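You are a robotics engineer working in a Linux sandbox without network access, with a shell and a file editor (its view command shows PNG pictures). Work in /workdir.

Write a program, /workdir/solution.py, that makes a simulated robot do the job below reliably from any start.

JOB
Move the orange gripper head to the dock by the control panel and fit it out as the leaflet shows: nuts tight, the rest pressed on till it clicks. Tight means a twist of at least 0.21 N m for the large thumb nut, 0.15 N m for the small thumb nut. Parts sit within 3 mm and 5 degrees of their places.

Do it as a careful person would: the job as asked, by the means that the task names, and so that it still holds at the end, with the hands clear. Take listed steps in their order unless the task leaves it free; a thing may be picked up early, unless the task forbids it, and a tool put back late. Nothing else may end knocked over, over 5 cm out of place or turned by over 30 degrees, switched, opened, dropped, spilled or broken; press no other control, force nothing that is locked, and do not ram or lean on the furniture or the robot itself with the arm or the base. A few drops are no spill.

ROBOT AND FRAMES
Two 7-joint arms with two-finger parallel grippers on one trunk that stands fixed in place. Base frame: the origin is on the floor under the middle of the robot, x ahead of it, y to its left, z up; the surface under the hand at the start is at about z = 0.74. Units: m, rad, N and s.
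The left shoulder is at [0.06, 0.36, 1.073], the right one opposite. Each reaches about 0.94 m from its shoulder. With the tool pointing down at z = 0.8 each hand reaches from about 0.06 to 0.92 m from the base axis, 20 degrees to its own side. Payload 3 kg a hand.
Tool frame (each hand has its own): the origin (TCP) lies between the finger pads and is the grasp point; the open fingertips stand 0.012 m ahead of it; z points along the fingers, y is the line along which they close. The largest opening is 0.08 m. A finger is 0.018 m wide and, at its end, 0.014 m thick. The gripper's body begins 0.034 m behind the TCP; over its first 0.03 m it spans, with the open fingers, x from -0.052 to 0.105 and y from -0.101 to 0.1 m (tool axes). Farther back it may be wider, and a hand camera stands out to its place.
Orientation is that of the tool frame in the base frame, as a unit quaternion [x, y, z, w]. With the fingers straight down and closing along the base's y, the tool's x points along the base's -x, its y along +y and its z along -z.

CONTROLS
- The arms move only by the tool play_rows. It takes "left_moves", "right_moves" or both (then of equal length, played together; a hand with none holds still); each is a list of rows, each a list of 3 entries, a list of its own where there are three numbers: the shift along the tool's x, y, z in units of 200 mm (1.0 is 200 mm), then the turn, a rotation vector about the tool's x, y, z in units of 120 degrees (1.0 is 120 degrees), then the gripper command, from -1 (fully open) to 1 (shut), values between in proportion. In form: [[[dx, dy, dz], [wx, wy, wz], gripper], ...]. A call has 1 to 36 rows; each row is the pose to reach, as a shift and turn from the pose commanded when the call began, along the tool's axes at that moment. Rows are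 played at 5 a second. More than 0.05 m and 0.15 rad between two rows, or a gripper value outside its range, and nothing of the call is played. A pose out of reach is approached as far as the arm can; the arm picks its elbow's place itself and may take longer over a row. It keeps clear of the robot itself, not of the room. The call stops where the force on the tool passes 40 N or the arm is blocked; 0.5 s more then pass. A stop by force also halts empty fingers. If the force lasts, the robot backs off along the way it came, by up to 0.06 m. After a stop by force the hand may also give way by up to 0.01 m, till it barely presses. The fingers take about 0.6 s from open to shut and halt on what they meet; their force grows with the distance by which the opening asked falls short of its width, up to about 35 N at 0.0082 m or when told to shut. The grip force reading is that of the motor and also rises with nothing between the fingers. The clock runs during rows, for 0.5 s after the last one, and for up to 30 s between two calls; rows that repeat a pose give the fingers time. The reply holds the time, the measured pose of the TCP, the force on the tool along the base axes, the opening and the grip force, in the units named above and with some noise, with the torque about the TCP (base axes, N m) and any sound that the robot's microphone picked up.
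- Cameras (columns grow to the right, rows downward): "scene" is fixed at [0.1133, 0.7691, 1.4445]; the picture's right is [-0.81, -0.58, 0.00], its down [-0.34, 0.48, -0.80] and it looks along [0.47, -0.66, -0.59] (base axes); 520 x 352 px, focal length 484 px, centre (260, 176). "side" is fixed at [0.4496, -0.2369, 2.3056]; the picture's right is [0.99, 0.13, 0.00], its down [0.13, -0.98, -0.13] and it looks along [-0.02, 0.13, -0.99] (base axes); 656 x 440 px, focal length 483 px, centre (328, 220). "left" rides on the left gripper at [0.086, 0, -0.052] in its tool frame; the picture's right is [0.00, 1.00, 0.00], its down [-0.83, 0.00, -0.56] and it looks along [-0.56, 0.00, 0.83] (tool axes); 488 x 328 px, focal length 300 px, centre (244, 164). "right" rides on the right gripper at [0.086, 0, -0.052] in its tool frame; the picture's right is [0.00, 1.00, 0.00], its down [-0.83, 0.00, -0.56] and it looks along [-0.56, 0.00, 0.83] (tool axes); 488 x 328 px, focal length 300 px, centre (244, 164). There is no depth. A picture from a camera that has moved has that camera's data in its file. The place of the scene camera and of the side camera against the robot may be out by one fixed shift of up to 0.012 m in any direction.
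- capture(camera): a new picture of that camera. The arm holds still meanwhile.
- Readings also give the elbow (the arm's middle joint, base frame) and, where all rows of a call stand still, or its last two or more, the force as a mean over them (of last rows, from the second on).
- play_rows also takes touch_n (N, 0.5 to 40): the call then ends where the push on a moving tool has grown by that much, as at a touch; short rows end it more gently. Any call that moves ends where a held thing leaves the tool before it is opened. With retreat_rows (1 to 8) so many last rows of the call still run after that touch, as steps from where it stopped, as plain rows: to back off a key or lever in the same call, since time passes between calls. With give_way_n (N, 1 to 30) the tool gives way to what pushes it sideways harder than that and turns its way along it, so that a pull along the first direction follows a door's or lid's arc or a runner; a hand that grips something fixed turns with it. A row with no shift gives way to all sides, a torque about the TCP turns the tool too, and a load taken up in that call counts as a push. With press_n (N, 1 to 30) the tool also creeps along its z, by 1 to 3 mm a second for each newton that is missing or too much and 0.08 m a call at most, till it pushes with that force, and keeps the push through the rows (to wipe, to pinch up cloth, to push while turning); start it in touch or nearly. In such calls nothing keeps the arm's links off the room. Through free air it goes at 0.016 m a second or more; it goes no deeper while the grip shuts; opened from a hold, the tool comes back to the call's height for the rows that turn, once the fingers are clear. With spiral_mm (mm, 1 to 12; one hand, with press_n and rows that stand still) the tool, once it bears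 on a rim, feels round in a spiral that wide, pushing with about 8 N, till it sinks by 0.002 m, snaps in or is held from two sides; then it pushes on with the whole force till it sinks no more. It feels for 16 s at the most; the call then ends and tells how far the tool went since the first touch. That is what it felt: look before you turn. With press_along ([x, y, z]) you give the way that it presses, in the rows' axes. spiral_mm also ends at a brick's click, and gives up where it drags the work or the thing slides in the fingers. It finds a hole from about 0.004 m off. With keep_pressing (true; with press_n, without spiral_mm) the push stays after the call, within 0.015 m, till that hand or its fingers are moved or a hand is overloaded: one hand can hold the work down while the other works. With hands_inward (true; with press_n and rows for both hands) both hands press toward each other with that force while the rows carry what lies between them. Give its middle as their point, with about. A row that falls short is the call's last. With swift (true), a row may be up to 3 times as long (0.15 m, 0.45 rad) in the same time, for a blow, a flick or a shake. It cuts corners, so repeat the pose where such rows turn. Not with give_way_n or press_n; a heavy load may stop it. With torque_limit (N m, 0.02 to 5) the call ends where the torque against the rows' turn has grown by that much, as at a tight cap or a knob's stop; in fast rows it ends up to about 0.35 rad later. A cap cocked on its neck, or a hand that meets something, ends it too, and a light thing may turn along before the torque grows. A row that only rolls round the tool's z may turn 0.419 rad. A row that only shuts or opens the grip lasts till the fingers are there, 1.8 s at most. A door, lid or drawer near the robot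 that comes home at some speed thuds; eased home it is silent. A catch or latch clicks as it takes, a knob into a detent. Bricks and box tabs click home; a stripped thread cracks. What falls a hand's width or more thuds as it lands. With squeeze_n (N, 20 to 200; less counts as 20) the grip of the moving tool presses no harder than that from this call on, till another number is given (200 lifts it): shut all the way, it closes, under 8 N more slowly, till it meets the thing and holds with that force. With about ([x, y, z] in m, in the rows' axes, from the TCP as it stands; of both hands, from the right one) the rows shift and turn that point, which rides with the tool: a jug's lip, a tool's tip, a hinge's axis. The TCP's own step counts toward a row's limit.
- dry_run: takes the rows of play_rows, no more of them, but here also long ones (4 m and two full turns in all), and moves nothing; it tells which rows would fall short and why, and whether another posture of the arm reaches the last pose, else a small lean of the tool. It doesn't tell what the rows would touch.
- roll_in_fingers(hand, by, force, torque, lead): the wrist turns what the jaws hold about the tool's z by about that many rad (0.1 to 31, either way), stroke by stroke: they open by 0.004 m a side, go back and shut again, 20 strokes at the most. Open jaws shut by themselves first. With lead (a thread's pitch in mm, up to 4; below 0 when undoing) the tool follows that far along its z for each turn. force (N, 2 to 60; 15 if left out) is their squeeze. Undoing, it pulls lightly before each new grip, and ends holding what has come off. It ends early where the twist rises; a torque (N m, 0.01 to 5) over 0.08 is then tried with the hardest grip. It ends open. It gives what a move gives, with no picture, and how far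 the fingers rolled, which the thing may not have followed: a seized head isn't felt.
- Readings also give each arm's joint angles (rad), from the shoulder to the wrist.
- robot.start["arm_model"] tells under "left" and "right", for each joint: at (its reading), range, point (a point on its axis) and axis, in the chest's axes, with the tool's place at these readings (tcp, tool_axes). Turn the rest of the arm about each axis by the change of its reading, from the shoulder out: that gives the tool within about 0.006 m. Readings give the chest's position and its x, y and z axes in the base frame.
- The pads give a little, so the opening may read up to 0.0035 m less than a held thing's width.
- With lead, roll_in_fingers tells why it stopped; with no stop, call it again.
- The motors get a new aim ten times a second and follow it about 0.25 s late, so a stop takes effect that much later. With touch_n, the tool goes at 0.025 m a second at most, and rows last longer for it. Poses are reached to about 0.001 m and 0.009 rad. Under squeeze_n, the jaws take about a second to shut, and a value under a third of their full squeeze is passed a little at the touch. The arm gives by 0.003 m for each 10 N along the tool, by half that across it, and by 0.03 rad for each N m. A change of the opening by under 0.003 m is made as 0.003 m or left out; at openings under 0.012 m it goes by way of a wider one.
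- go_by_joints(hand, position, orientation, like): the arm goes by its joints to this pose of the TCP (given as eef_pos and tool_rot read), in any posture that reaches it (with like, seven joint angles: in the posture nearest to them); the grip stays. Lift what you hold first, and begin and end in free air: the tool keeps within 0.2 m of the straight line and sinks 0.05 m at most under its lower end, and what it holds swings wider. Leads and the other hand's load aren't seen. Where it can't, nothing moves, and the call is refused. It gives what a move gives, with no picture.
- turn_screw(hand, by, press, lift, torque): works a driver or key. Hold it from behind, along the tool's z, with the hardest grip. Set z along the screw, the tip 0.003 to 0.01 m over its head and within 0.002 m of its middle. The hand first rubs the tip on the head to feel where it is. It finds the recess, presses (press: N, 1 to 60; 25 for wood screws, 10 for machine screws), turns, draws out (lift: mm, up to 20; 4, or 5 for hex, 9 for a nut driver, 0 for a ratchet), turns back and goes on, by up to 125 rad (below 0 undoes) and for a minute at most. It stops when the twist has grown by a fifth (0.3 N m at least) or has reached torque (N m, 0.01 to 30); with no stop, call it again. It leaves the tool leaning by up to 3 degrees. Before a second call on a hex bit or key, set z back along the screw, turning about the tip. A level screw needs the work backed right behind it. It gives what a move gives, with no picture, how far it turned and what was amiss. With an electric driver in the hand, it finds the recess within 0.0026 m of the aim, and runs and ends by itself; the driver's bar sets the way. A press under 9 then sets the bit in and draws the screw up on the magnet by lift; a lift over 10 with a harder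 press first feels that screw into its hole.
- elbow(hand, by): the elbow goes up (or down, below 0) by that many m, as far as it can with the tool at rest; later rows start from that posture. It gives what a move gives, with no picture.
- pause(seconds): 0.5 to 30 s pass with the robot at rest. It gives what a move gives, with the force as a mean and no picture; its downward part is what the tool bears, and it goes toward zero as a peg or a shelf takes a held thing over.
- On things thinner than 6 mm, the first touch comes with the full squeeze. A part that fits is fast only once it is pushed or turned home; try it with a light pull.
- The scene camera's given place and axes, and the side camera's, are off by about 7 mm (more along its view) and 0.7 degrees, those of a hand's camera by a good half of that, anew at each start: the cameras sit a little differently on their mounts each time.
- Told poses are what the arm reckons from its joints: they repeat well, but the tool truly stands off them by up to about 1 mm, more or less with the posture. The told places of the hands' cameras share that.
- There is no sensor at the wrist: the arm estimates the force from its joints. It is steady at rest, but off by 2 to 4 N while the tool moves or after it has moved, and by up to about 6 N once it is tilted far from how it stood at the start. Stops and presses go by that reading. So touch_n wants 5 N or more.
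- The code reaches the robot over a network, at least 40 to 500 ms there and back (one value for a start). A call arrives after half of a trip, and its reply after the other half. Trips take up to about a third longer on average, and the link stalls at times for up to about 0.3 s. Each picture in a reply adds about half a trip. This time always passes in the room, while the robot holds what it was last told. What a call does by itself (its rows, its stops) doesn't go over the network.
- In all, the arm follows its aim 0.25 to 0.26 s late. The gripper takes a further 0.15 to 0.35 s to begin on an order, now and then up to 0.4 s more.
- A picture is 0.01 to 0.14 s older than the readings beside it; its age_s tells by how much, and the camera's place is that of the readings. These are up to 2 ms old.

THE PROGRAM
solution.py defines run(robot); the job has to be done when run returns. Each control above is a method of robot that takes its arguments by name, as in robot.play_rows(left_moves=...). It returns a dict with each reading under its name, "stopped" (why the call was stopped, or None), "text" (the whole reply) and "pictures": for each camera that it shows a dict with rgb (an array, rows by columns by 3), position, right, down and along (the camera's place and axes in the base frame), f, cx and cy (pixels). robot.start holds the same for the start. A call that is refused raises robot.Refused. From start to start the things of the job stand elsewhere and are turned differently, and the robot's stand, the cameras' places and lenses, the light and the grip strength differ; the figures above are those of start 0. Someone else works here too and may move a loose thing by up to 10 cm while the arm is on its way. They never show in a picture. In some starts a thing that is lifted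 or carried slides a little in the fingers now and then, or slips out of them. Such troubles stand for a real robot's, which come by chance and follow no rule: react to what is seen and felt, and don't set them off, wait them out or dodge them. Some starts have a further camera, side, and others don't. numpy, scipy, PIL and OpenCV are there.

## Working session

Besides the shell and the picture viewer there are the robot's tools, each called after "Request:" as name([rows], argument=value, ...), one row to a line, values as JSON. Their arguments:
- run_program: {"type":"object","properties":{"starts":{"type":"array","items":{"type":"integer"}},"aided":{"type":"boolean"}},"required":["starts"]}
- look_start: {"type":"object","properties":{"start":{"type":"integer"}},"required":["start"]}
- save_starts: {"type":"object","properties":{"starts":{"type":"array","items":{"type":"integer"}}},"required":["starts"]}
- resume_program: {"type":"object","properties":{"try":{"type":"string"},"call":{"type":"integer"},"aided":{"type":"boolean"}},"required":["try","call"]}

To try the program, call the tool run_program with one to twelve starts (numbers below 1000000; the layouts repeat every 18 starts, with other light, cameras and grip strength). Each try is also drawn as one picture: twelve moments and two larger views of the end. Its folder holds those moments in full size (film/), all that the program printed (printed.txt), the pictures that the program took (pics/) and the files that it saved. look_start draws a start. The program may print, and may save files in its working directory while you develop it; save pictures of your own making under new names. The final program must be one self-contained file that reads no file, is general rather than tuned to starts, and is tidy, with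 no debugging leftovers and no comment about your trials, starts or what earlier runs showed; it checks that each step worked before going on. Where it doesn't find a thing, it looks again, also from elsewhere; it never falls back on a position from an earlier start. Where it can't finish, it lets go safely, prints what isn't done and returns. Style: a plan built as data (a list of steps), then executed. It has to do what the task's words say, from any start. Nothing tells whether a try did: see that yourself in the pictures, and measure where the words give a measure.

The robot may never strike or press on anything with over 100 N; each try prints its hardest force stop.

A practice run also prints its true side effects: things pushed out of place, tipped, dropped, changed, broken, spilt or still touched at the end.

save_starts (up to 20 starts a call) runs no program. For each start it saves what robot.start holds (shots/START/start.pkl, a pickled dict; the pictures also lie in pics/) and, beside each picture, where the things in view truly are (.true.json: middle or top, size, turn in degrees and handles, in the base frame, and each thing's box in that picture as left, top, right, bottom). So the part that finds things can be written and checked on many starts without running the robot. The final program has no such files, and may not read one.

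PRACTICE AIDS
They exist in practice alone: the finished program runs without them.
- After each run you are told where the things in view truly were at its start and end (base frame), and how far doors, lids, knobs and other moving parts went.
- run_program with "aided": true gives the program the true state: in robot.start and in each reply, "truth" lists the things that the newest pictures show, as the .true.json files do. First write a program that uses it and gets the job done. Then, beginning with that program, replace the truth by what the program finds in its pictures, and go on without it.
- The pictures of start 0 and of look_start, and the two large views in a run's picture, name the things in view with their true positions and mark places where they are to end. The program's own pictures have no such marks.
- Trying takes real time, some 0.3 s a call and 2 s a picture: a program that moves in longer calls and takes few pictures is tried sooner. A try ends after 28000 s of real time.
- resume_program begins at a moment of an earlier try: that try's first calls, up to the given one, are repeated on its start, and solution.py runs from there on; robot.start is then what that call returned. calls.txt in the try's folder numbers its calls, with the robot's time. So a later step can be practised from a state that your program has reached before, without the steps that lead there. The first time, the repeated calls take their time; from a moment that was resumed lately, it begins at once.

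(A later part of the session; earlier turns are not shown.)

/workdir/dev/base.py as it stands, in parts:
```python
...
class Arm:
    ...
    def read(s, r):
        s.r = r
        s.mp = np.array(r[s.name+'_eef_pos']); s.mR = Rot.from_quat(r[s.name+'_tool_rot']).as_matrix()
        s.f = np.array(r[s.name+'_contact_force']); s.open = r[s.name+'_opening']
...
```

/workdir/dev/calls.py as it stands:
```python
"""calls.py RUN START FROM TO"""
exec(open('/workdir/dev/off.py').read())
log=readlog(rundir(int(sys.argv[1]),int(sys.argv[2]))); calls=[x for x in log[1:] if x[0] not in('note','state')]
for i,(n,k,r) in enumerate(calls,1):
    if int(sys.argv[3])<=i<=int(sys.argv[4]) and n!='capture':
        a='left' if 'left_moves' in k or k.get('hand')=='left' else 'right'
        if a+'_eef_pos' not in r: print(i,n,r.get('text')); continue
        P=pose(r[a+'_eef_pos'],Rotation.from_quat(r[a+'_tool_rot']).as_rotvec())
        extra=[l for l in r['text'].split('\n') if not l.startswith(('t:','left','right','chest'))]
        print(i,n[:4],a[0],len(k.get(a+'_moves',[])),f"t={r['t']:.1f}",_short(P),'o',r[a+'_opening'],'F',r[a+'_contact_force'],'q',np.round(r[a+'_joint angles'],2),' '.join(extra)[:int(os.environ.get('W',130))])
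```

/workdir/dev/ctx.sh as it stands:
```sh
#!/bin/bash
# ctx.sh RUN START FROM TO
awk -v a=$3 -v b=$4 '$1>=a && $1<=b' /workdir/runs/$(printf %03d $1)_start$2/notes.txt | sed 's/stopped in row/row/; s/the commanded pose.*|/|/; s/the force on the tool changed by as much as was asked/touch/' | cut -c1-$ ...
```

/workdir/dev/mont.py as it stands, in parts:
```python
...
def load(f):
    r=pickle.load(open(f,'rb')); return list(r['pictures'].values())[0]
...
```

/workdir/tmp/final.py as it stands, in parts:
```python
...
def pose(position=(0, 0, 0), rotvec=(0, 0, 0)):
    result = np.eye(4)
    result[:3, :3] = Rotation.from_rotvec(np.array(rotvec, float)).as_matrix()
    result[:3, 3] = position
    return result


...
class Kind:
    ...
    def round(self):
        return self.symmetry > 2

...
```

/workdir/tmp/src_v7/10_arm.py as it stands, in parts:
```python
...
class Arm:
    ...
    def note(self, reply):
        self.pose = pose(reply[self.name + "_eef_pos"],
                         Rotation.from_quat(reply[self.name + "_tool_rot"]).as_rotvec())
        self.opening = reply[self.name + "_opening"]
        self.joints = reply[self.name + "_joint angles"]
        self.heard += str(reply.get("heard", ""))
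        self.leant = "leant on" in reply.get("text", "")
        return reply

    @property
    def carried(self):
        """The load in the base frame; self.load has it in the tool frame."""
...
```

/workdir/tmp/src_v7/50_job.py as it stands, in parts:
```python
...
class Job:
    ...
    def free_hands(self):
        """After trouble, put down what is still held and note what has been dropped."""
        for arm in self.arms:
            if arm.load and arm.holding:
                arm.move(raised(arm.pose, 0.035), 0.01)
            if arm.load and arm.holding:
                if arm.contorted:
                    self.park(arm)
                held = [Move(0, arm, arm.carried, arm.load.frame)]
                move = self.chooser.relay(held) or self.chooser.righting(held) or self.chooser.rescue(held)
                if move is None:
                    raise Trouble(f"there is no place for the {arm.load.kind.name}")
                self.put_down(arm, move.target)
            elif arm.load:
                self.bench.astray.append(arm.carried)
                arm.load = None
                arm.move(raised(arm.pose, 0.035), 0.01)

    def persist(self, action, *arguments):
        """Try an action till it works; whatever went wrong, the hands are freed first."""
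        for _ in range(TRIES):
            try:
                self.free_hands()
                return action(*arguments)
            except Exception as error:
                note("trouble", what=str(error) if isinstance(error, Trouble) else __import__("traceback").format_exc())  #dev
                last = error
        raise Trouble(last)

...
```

```bash
cd /workdir; python3 dev/calls.py 29 504 712 728; W=200 bash dev/ctx.sh 29 504 712 728; sed -n 685,772p runs/028_start504/calls.txt | awk '{printf "%s %s %s | ", $1,$2,substr($4,1,4)}'
```

```text
712 play l 18 t=1515.3 [413.1 -211.9 769.5 y-105.0 t0.2] o 0.0337 F [-1.5, -1.6, 2.7] q [ 0.86  0.82  0.18  1.68 -0.22  0.66 -0.68] 
714 play l 1 t=1516.2 [411.7 -212.7 769.2 y-105.0 t0.2] o 0.0337 F [-1.0, -0.8, 3.1] q [ 0.86  0.82  0.18  1.68 -0.22  0.66 -0.68] 
715 play l 1 t=1517.5 [411.7 -212.7 769.0 y-105.5 t0.2] o 0.0169 F [-0.1, -0.5, 3.3] q [ 0.86  0.82  0.18  1.68 -0.22  0.66 -0.69] 
716 play l 26 t=1523.4 [528.8 33.3 840.6 y-89.6 t0.4] o 0.0169 F [0.3, 0.4, 0.8] q [ 0.51  0.43  0.09  2.14 -0.08  0.56 -0.9 ] 
718 play l 1 t=1524.6 [530.2 32.7 835.3 y-89.6 t0.3] o 0.0169 F [0.6, -0.9, 1.8] q [ 0.51  0.44  0.09  2.14 -0.08  0.56 -0.9 ] 
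719 play l 5 t=1526.2 [530.1 31.6 827.2 y-90.1 t0.2] o 0.0169 F [-0.8, -2.1, -0.2] q [ 0.51  0.46  0.09  2.13 -0.08  0.55 -0.9 ] stopped in row 5 (left hand): the force on the tool changed by as much as was asked; the commanded pose now lies on the row's line
720 play l 2 t=1534.2 [530.7 30.8 817.1 y-90.2 t1.6] o 0.0169 F [-2.2, -1.5, 0.2] q [ 0.5   0.5   0.11  2.1  -0.08  0.57 -0.92] the left tool went since the first touch: [0.0004, -0.0006, -0.0078] heard: snap stopped in row 2 (left hand): it sank and bears a
721 play l 12 t=1535.9 [530.5 30.4 814.6 y-90.3 t1.3] o 0.0169 F [-4.9, 0.9, 3.6] q [ 0.5   0.5   0.11  2.1  -0.08  0.56 -0.91] stops so far: 1, the hardest at 40 N stopped in row 6 (left hand): the force on the tool passed its limit at 40 N (the readings ar
722 play l 1 t=1537.5 [530.6 30.4 814.7 y-90.3 t1.2] o 0.0279 F [0.3, -0.2, 1.7] q [ 0.5   0.5   0.11  2.1  -0.09  0.56 -0.91] stops so far: 1, the hardest at 40 N
723 play l 3 t=1538.7 [532.4 30.0 873.7 y-90.3 t1.3] o 0.0279 F [-0.9, 0.3, 1.0] q [ 0.48  0.38  0.13  2.11 -0.06  0.68 -0.92] stops so far: 1, the hardest at 40 N
725 play l 16 t=1542.9 [359.7 500.0 1050.0 y-0.2 t0.5] o 0.0279 F [-1.0, -2.7, 1.5] q [-0.2  -0.7  -0.22  2.75 -0.16  1.07 -0.3 ] stops so far: 1, the hardest at 40 N
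726 play r 12 t=1546.7 [519.1 -160.7 1012.1 y84.1 t6.0] o 0.0796 F [0.3, -0.4, -0.2] q [-0.05 -0.05  0.49  2.27 -0.08  0.97 -0.99] stops so far: 1, the hardest at 40 N
727 elbo r 0 t=1547.6 [519.1 -160.7 1012.2 y84.1 t6.0] o 0.0796 F [0.6, -0.3, -0.2] q [-0.05 -0.05  0.49  2.27 -0.08  0.97 -0.99] stops so far: 1, the hardest at 40 N
713 t=1515 close: kind=blue air coupling was=[412.2 -211.1 740.0 y0.0 t0.0] seen=[411.7 -212.6 740.0 y0.0 t0.0] share=0.872
715 t=1518 gripped: kind=blue air coupling held=[0.2 -0.0 29.2 y-105.0 t0.2] opening=0.017
717 t=1523 in hand: kind=blue air coupling change=[-0.0002, 0.0002, -0.0001] share=0.762 held=[0.2 -0.0 29.2 y-105.0 t0.2] seen=[528.8 33.6 811.3 y15.4 t0.1]
717 t=1523 base: kind=orange gripper head was=[530.4 -60.4 760.4 y90.1 t0.0] seen=[530.5 -60.0 760.7 y90.2 t0.0] share=0.500
    719 play_rows: row 5 (left hand): touch; | 
719 t=1526 lowered: kind=blue air coupling tool=[530.3 32.3 819.8 y-89.8 t0.2] at=[530.1 31.6 827.2 y-90.1 t0.2] seat=[530.2 32.6 790.4 y90.1 t0.0]
    720 play_rows: row 2 (left hand): it sank and bears again, or is held from two sides; | snap
720 t=1534 pressed: z=0.790 at=[529.7 31.4 787.8 y14.8 t1.8] heard=snap
    721 play_rows: row 6 (left hand): the force on the tool passed its limit at 40 N (the readings are from after the  | 
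721 t=1536 pressed: z=0.790 at=[529.7 31.0 785.3 y14.6 t1.5] heard=snap
724 t=1539 seated: kind=blue air coupling was=[530.2 32.6 790.4 y90.1 t0.0] seen=[530.7 33.2 790.7 y90.1 t0.1] share=0.948
685 1473.0 capt | 686 1473.9 play | 687 1474.7 play | 688 1475.5 play | 689 1476.7 play | 690 1483.2 play | 691 1483.3 capt | 692 1484.3 play | 693 1485.0 play | 694 1485.8 play | 695 1486.6 play | 696 1488.0 play | 697 1491.0 play | 698 1494.0 play | 699 1495.8 play | 700 1497.2 play | 701 1497.3 capt | 702 1500.8 play | 703 1501.0 capt | 704 1501.9 play | 705 1506.1 play | 706 1506.2 capt | 707 1507.1 play | 708 1508.3 play | 709 1514.1 play | 710 1514.2 capt | 711 1515.2 play | 712 1516.0 play | 713 1516.8 play | 714 1517.6 play | 715 1518.9 play | 716 1522.3 play | 717 1525.3 play | 718 1527.3 play | 719 1528.5 play | 720 1528.6 capt | 721 1534.1 play | 722 1534.2 capt | 723 1537.6 play | 724 1537.7 capt | 725 1540.4 play | 726 1540.5 capt | 727 1557.5 play | 728 1558.6 elbo | 729 1558.7 capt | 730 1564.6 play | 731 1565.4 play | 732 1569.8 play | 733 1569.9 capt | 734 1570.7 play | 735 1571.5 play | 736 1572.3 play | 737 1573.1 play | 738 1574.3 play | 739 1582.2 play | 740 1584.2 play | 741 1584.3 capt | 742 1585.2 play | 743 1587.6 play | 744 1588.8 play | 745 1590.2 play | 746 1594.5 play | 747 1599.1 play | 748 1599.2 capt | 749 1600.1 play | 750 1604.5 play | 751 1604.6 capt | 752 1605.5 play | 753 1606.3 play | 754 1607.0 play | 755 1607.8 play | 756 1609.0 play | 757 1615.0 play | 758 1615.0 capt | 759 1616.1 play | 760 1617.6 play | 761 1630.3 play | 762 1633.3 play | 763 1635.3 play | 764 1637.2 play | 765 1637.3 capt | 766 1641.2 play | 767 1645.0 play | 768 1645.1 capt | 769 1649.5 play | 770 1649.6 capt | 771 1652.3 play | 772 1652.4 capt | 
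```

```bash
cd /workdir; grep -l -i crack runs/*/notes.txt | wc -l; cat src/45_plan.py src/40_bench.py; python3 - <<'E'
import re,glob,collections
c=collections.Counter()
for f in glob.glob('/workdir/runs/02[1-49]_*/notes.txt'):
    for l in open(f):
        if ' trouble:' in l: c[l.split('what=')[1].strip()[:80]]+=1
        m=re.search(r'^ +\d+ \w+: (.*)',l)
        if m and re.search('left the|thud|slid|blocked',l): c['> '+re.sub(r'\d+','N',m.group(1))[:130]]+=1
for k,v in c.most_common(): print(v,k)
E
```

```text
0


# ---------------------------------------------------------------- the plan

@dataclass(eq=False)
class Step:
    """Put a part of one kind on each seat (x, y, z in mm, and a yaw) of each base.

    lead_in is the length in mm of the stud or pin that the part goes over; means names
    the method of Job that makes it fast, and settings are passed to that.
    """
    kind: Kind
    base: Kind
    seats: list
    lead_in: float
    means: str
    settings: tuple = ()

    def seats_on(self, parts):
        return [Seat(part, level(*millimetres(seat[:3]), seat[3]), self.kind)
                for part in parts if part.kind is self.base for seat in self.seats]


@dataclass(eq=False)
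class Seat:
    base: Part
    offset: np.ndarray
    kind: Kind

    @property
    def frame(self):
        return self.base.frame @ self.offset


@dataclass
class Thread:
    pitch: float
    length: float
    torque: float


PLAN = [
    Step(HEAD, DOCK, [(0, 0, 0, math.pi / 2)], 21, "lay_on"),
    Step(LARGE_NUT, HEAD, [(0, -68, 8, 0), (0, 68, 8, 0)], 13, "screw_on", (Thread(0.00125, 0.0075, 0.21),)),
    Step(FINGER, HEAD, [(44, 0, 61, 0), (-44, 0, 61, math.pi)], 26, "lay_on"),
    Step(SMALL_NUT, HEAD, [(58, 0, 75, 0), (-58, 0, 75, 0)], 12, "screw_on", (Thread(0.001, 0.006, 0.15),)),
    Step(PUSHER, HEAD, [(0, 0, 55, 0)], 13, "press_on"),
    Step(TIP, FINGER, [(-17, -30, 14, 0), (-17, 30, 14, 0)], 14, "press_on"),
    Step(COUPLING, HEAD, [(93, 0, 30, 0), (-93, 0, 30, 0)], 13, "press_on"),
]


def assembled(dock):
    """All parts as they will stand in the end."""
    parts = [dock]
    for step in PLAN:
        parts += [Part(step.kind, seat.frame) for seat in step.seats_on(parts)]
    return parts[1:]


# ---------------------------------------------------------------- room for the hand

CORNER = np.array([0.15, -0.85])
COARSE, FINE = 0.01, 0.0025
LEVELS = np.arange(0, 0.28, 0.015)
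VOXELS = np.stack(np.meshgrid(CORNER[0] + COARSE * np.arange(100), CORNER[1] + COARSE * np.arange(170),
                              TABLE + LEVELS, indexing="ij"), -1).astype(np.float32)


def hand_boxes(opening):
    """Boxes that cover the hand and all behind it: least and most x, least and most |y|, and most z."""
    half = opening * 500
    return millimetres([(-9, 9, half, half + 14.5, 12), (-10, 10, half, half + 21, -10),
                        (-10, 10, half, half + 27, -20), (-22, 22, -1, 101, -34), (-54, 0, -1, 17, -44),
                        (0, 108, -1, 14, -48), (-54, 108, -1, 35, -64), (-60, 60, -1, 60, -95)])


def load_box(load):
    x, y, z = np.vstack(load.pieces).T
    return np.array([[x.min(), x.max(), -1, abs(y).max(), z.max()]])


def clearance(tool, boxes, cloud):
    """The least gap between each box on the tool and the points; below zero where they overlap."""
    x, y, z = ((cloud - tool[:3, 3]) @ tool[:3, :3]).T[:, :, None]
    gaps = np.maximum.reduce([boxes[:, 0] - x, x - boxes[:, 1], boxes[:, 2] - abs(y), abs(y) - boxes[:, 3],
                              z - boxes[:, 4]])
    return gaps.min(0, initial=0.05)


def near_hand(tool, cloud):
    """The points on the tops of things that a hand may meet; for a leaning hand, points on their sides too."""
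    cloud = cloud[(abs(cloud[:, :2] - tool[:2, 3]) < 0.17 + 0.2 * tilt_of(tool)).all(1)]
    heights = tool[2, 3] + np.arange(0, 0.13, 0.03) if tilt_of(tool) > 0.1 else ()
    return np.vstack([cloud, *(cloud[cloud[:, 2] > z] * (1, 1, 0) + (0, 0, z) for z in heights)])


def screened(tool, point, cloud):
    """Whether something stands between the hand's camera and a part at this point."""
    line = (tool @ CAMERA_ON_TOOL)[:3, 3] - point
    run = length(line[:2]) + 1e-6
    along = (cloud[:, :2] - point[:2]) @ line[:2] / run
    over = cloud - point - np.minimum(along / run, 1)[:, None] * line
    return bool(np.any((along > 0.018) & (np.hypot(over[:, 0], over[:, 1]) < 0.007) & (over[:, 2] > -0.003)))


def lowest(tool, boxes):
    """The height of the hand's lowest corner over the bench."""
    corners = [(x, y, box[4]) for box in boxes for x in box[:2] for y in (-box[3], box[3])]
    return apply(tool, corners)[:, 2].min() - TABLE


def tops(part):
    """Points that cover the top of each piece of the part."""
    points = []
    for piece in part.pieces:
        low = piece[:, :2].min(0)
        outline = cv2.convexHull(np.round((piece[:, :2] - low) / FINE).astype(np.int32))
        area = cv2.fillConvexPoly(np.zeros(outline.max((0, 1))[::-1] + 1, np.uint8), outline, 1)
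        inside = cv2.erode(area, disc(1), borderValue=0)
        inside[::3, ::3] = 0
        spots = low + np.argwhere(area > inside)[:, ::-1] * FINE
        points.append(np.column_stack([spots, np.full(len(spots), piece[:, 2].max())]))
    return np.vstack(points)


def passes_for(shot, sighting, part):
    """Whether what was sighted in the picture may just be this part."""
    pixel = shot.project(apply(sighting.frame, [sighting.kind.centre]))
    alike = sighting.kind.colours[0] == part.kind.colours[0]
    return length(sighting.middle - part.middle) < 0.025 or alike and not shot.outside(pixel, part.pieces[0], 0)[0]


class Bench:
    """What is known to stand on the bench, and where the air was seen to be free.

    astray are parts that are no longer where they were, bumps are tool poses at which a hand met something,
    and aims are points that parts were to be dragged to.
    """

    def __init__(self):
        self.fixed, self.loose, self.astray, self.bumps, self.aims = [], [], [], [], []
        self.free = np.zeros(VOXELS.shape[:3], bool)
        self.bare = np.zeros(VOXELS.shape[:2], bool)

    def take_in(self, shots):
        """Bring the loose parts and the free air up to date."""
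        for shot in shots:
            self.loose = [part for part in self.loose if not self.gone(shot, part)]
        if not self.of_kind(HEAD, self.fixed):
            self.follow_head(shots)
        known = self.fixed + [part for part in self.loose if part.kind is HEAD or not part.standing]
        seen = {part: shot for shot in shots for part in find_parts(shot, known)}
        while seen:
            first = max(seen, key=lambda part: part.score)
            group = {part: seen.pop(part) for part in list(seen) if passes_for(seen[part], part, first)}
            best = max(group, key=lambda a: a.score + sum(b.score ** 4 for b in group if b.kind is a.kind))
            self.enter(best, [part for part in self.loose if passes_for(group[best], best, part)], known)
        for shot in shots:
            self.carve(shot)

    def enter(self, new, rivals, known):
        """Put a sighting in the place of the same part, or of other ones there that were less sure."""
        same = sorted(self.of_kind(new.kind, rivals), key=lambda part: apart(part.frame, new.frame))[:1]
        rivals = same or rivals
        if all(part not in known and new.score > (0.55 if same else part.score) for part in rivals):
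            new.score = max(part.score for part in [new] + same)
            self.loose = [part for part in self.loose if part not in rivals] + [new]

    @staticmethod
    def of_kind(kind, parts):
        return [part for part in parts if part.kind is kind]

    def forget(self, part):
        self.loose = [other for other in self.loose if other is not part]

    def lacks(self, kind):
        """Whether fewer parts of this kind are known than the plan takes."""
        return len(self.of_kind(kind, self.fixed + self.loose)) < len(self.of_kind(kind, assembled(self.fixed[0])))

    def filled(self, seat):
        return any(apart(part.frame, seat.frame) < 0.012 for part in self.of_kind(seat.kind, self.fixed))

    def follow_head(self, shots):
        for guess in [part.frame for part in self.of_kind(HEAD, self.loose)] + [None]:
            guess = find_head(shots) if guess is None else guess
            views = [shot for shot in shots if guess is not None
                     and shot.shows(shot.project(apply(guess, HEAD.pieces[0]))).mean() > 0.5]
            frame, share = fit_head(views, guess) if views else (None, 0.0)
            if share > 0.5:
                self.loose = [part for part in self.loose if part.kind is not HEAD] + [Part(HEAD, frame, share)]
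                return

    @staticmethod
    def gone(shot, part):
        pixels = shot.project(np.vstack(part.pieces))
        return shot.shows(pixels).mean() > 0.7 and shot.masks["bench"][shot.paint(part.pieces) > 0].mean() > 0.6

    def carve(self, shot):
        """All air before the bare bench and before known things is free."""
        known = cv2.dilate(shot.paint([piece for part in self.fixed + self.loose for piece in part.pieces]), disc(6))
        clear = cv2.morphologyEx(shot.masks["bench"] | known & (shot.blind == 0), cv2.MORPH_CLOSE, disc(1))
        clear = cv2.erode(clear, disc(2), borderValue=0)
        pixels = shot.project(VOXELS)
        self.free |= shot.sample(clear, pixels, cv2.INTER_NEAREST) > 0
        self.bare |= shot.sample(clear & shot.masks["bench"], pixels[:, :, 0], cv2.INTER_NEAREST) > 0

    def heights(self):
        """How high unknown things may stand on each cell; past the bench's front and ends nothing does."""
        heights = np.where(self.free.any(2), LEVELS[self.free.argmax(2)], LEVELS[-1])
        rows, columns = np.nonzero(self.free[..., 0])
        if len(rows):
            heights[:int(np.percentile(rows, 0.5)) + 2] = 0
            heights[:, :int(np.percentile(columns, 0.3)) + 2] = 0
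        return heights

    def unknown(self):
        """Points on the top of what is not known to be free."""
        heights = self.heights()
        return np.column_stack([CORNER + np.argwhere(heights > 0) * COARSE, TABLE + heights[heights > 0]])

    def known(self, without=None):
        """Points on the top of the dock and the parts."""
        return np.vstack([np.zeros((0, 3))] + [tops(part) for part in self.fixed + self.loose if part is not without])

    def spacing(self):
        """For each cell, how far the bench is bare round it."""
        bare = cv2.morphologyEx(self.bare.astype(np.uint8), cv2.MORPH_CLOSE, disc(1))
        bare[tuple(np.round((self.known()[:, :2] - CORNER) / COARSE).astype(int).T)] = 0
        return COARSE * cv2.distanceTransform(bare, cv2.DIST_L2, 5)
27 the hand was stopped on its way
9 > stopped in row N (left hand): the held thing left the tool; the commanded pose is now the measured one | 
9 the black finger tip is out of reach
8 > stopped in row N (right hand): the held thing left the tool; the commanded pose is now the measured one | 
7 > stopped in row N (right hand): the held thing left the tool; the commanded pose is now the measured one | thud
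4 the small thumb nut does not sit in the fingers as it should
4 the large thumb nut is not between the fingers
3 > stopped in row N (left hand): the held thing left the tool; the commanded pose is now the measured one | thud
3 the small thumb nut is not between the fingers
2 the blue air coupling is not between the fingers
2 the gripper finger is not where it was
1 the black finger tip is not between the fingers
1 there is no room to put the black finger tip down
1 the black finger tip cannot be brought to its seat
1 the orange gripper head is not where it was
1 the gripper finger could not be got at
1 the gripper finger is not between the fingers
1 the yellow part pusher is not between the fingers
1 there is no room to grip the gripper finger
```

```bash
cd /workdir; python3 - <<'E'
def sub(f,a,b):
    s=open(f).read(); assert s.count(a)==1,(f,a); open(f,'w').write(s.replace(a,b))
sub('src/50_job.py','''                last = error
''','''                print(f"Setback: {error}.")
                last = error
''')
sub('src/50_job.py','''            elif arm.load:
                self.bench.astray.append(arm.carried)
''','''            elif arm.load:
                print(f"The {arm.load.kind.name} has slipped out of the {arm.name} hand.")
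                self.bench.astray.append(arm.carried)
''')
sub('src/10_arm.py','''        self.leant = "leant on" in reply.get("text", "")
''','''        self.leant = "leant on" in reply.get("text", "")
        if "passed its limit" in (reply.get("stopped") or ""):
            held = f"the {self.load.kind.name}" if self.load else "nothing"
            print(f"Force stop: the {self.name} hand, holding {held}, at {self.pose[:3, 3].round(3).tolist()}.")
''')
E
python3 dev/final.py solution.py; diff tmp/final_028.py solution.py; python3 -m py_compile solution.py && echo ok
python3 - <<'E'
import pickle,glob
st=pickle.load(open(sorted(glob.glob('/workdir/shots/*/start.pkl'))[0],'rb')); print({k:type(v).__name__ for k,v in st.items()}); print(repr(st.get('stopped')))
E
awk 'NR>1{d=$2-p} {p=$2} $1>=608 && $1<=680 {printf "%s:%.1f%s ", $1,d,($4=="capture"?"c":"")}' runs/028_start504/calls.txt
```

```text
2108 lines
362a363,365
>         if "passed its limit" in (reply.get("stopped") or ""):
>             held = f"the {self.load.kind.name}" if self.load else "nothing"
>             print(f"Force stop: the {self.name} hand, holding {held}, at {self.pose[:3, 3].round(3).tolist()}.")
2059a2063
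>                 print(f"The {arm.load.kind.name} has slipped out of the {arm.name} hand.")
2070a2075
>                 print(f"Setback: {error}.")
ok
{'stopped': 'NoneType', 'text': 'str', 't': 'float', 'left_eef_pos': 'list', 'left_tool_rot': 'list', 'left_contact_force': 'list', 'left_torque': 'list', 'left_opening': 'float', 'left_grasp_force': 'float', 'left_joint angles': 'list', 'left_elbow': 'list', 'right_eef_pos': 'list', 'right_tool_rot': 'list', 'right_contact_force': 'list', 'right_torque': 'list', 'right_opening': 'float', 'right_grasp_force': 'float', 'right_joint angles': 'list', 'right_elbow': 'list', 'chest position': 'list', 'chest axes': 'list', 'pictures': 'dict', 'arm_model': 'dict'}
None
608:4.2 609:0.1c 610:0.9 611:0.8 612:0.8 613:0.8 614:1.7 615:4.5 616:0.0c 617:1.1 618:1.6 619:6.6 620:3.0 621:2.0 622:1.4 623:0.1c 624:4.5 625:2.2 626:0.1c 627:1.0 628:4.2 629:0.1c 630:0.8 631:1.2 632:5.1 633:0.1c 634:1.0 635:0.8 636:1.7 637:9.6 638:3.0 639:1.8 640:1.4 641:0.1c 642:4.4 643:0.0c 644:1.8 645:4.2 646:0.1c 647:0.9 648:0.8 649:0.7 650:0.8 651:1.1 652:6.4 653:0.1c 654:1.0 655:1.7 656:8.5 657:3.0 658:1.8 659:1.2 660:0.1c 661:3.5 662:0.1c 663:1.0 664:4.2 665:0.0c 666:0.9 667:0.8 668:0.8 669:0.8 670:1.2 671:7.8 672:0.9 673:0.1c 674:0.9 675:1.3 676:3.1 677:3.0 678:2.1 679:1.1 680:0.1c 
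```

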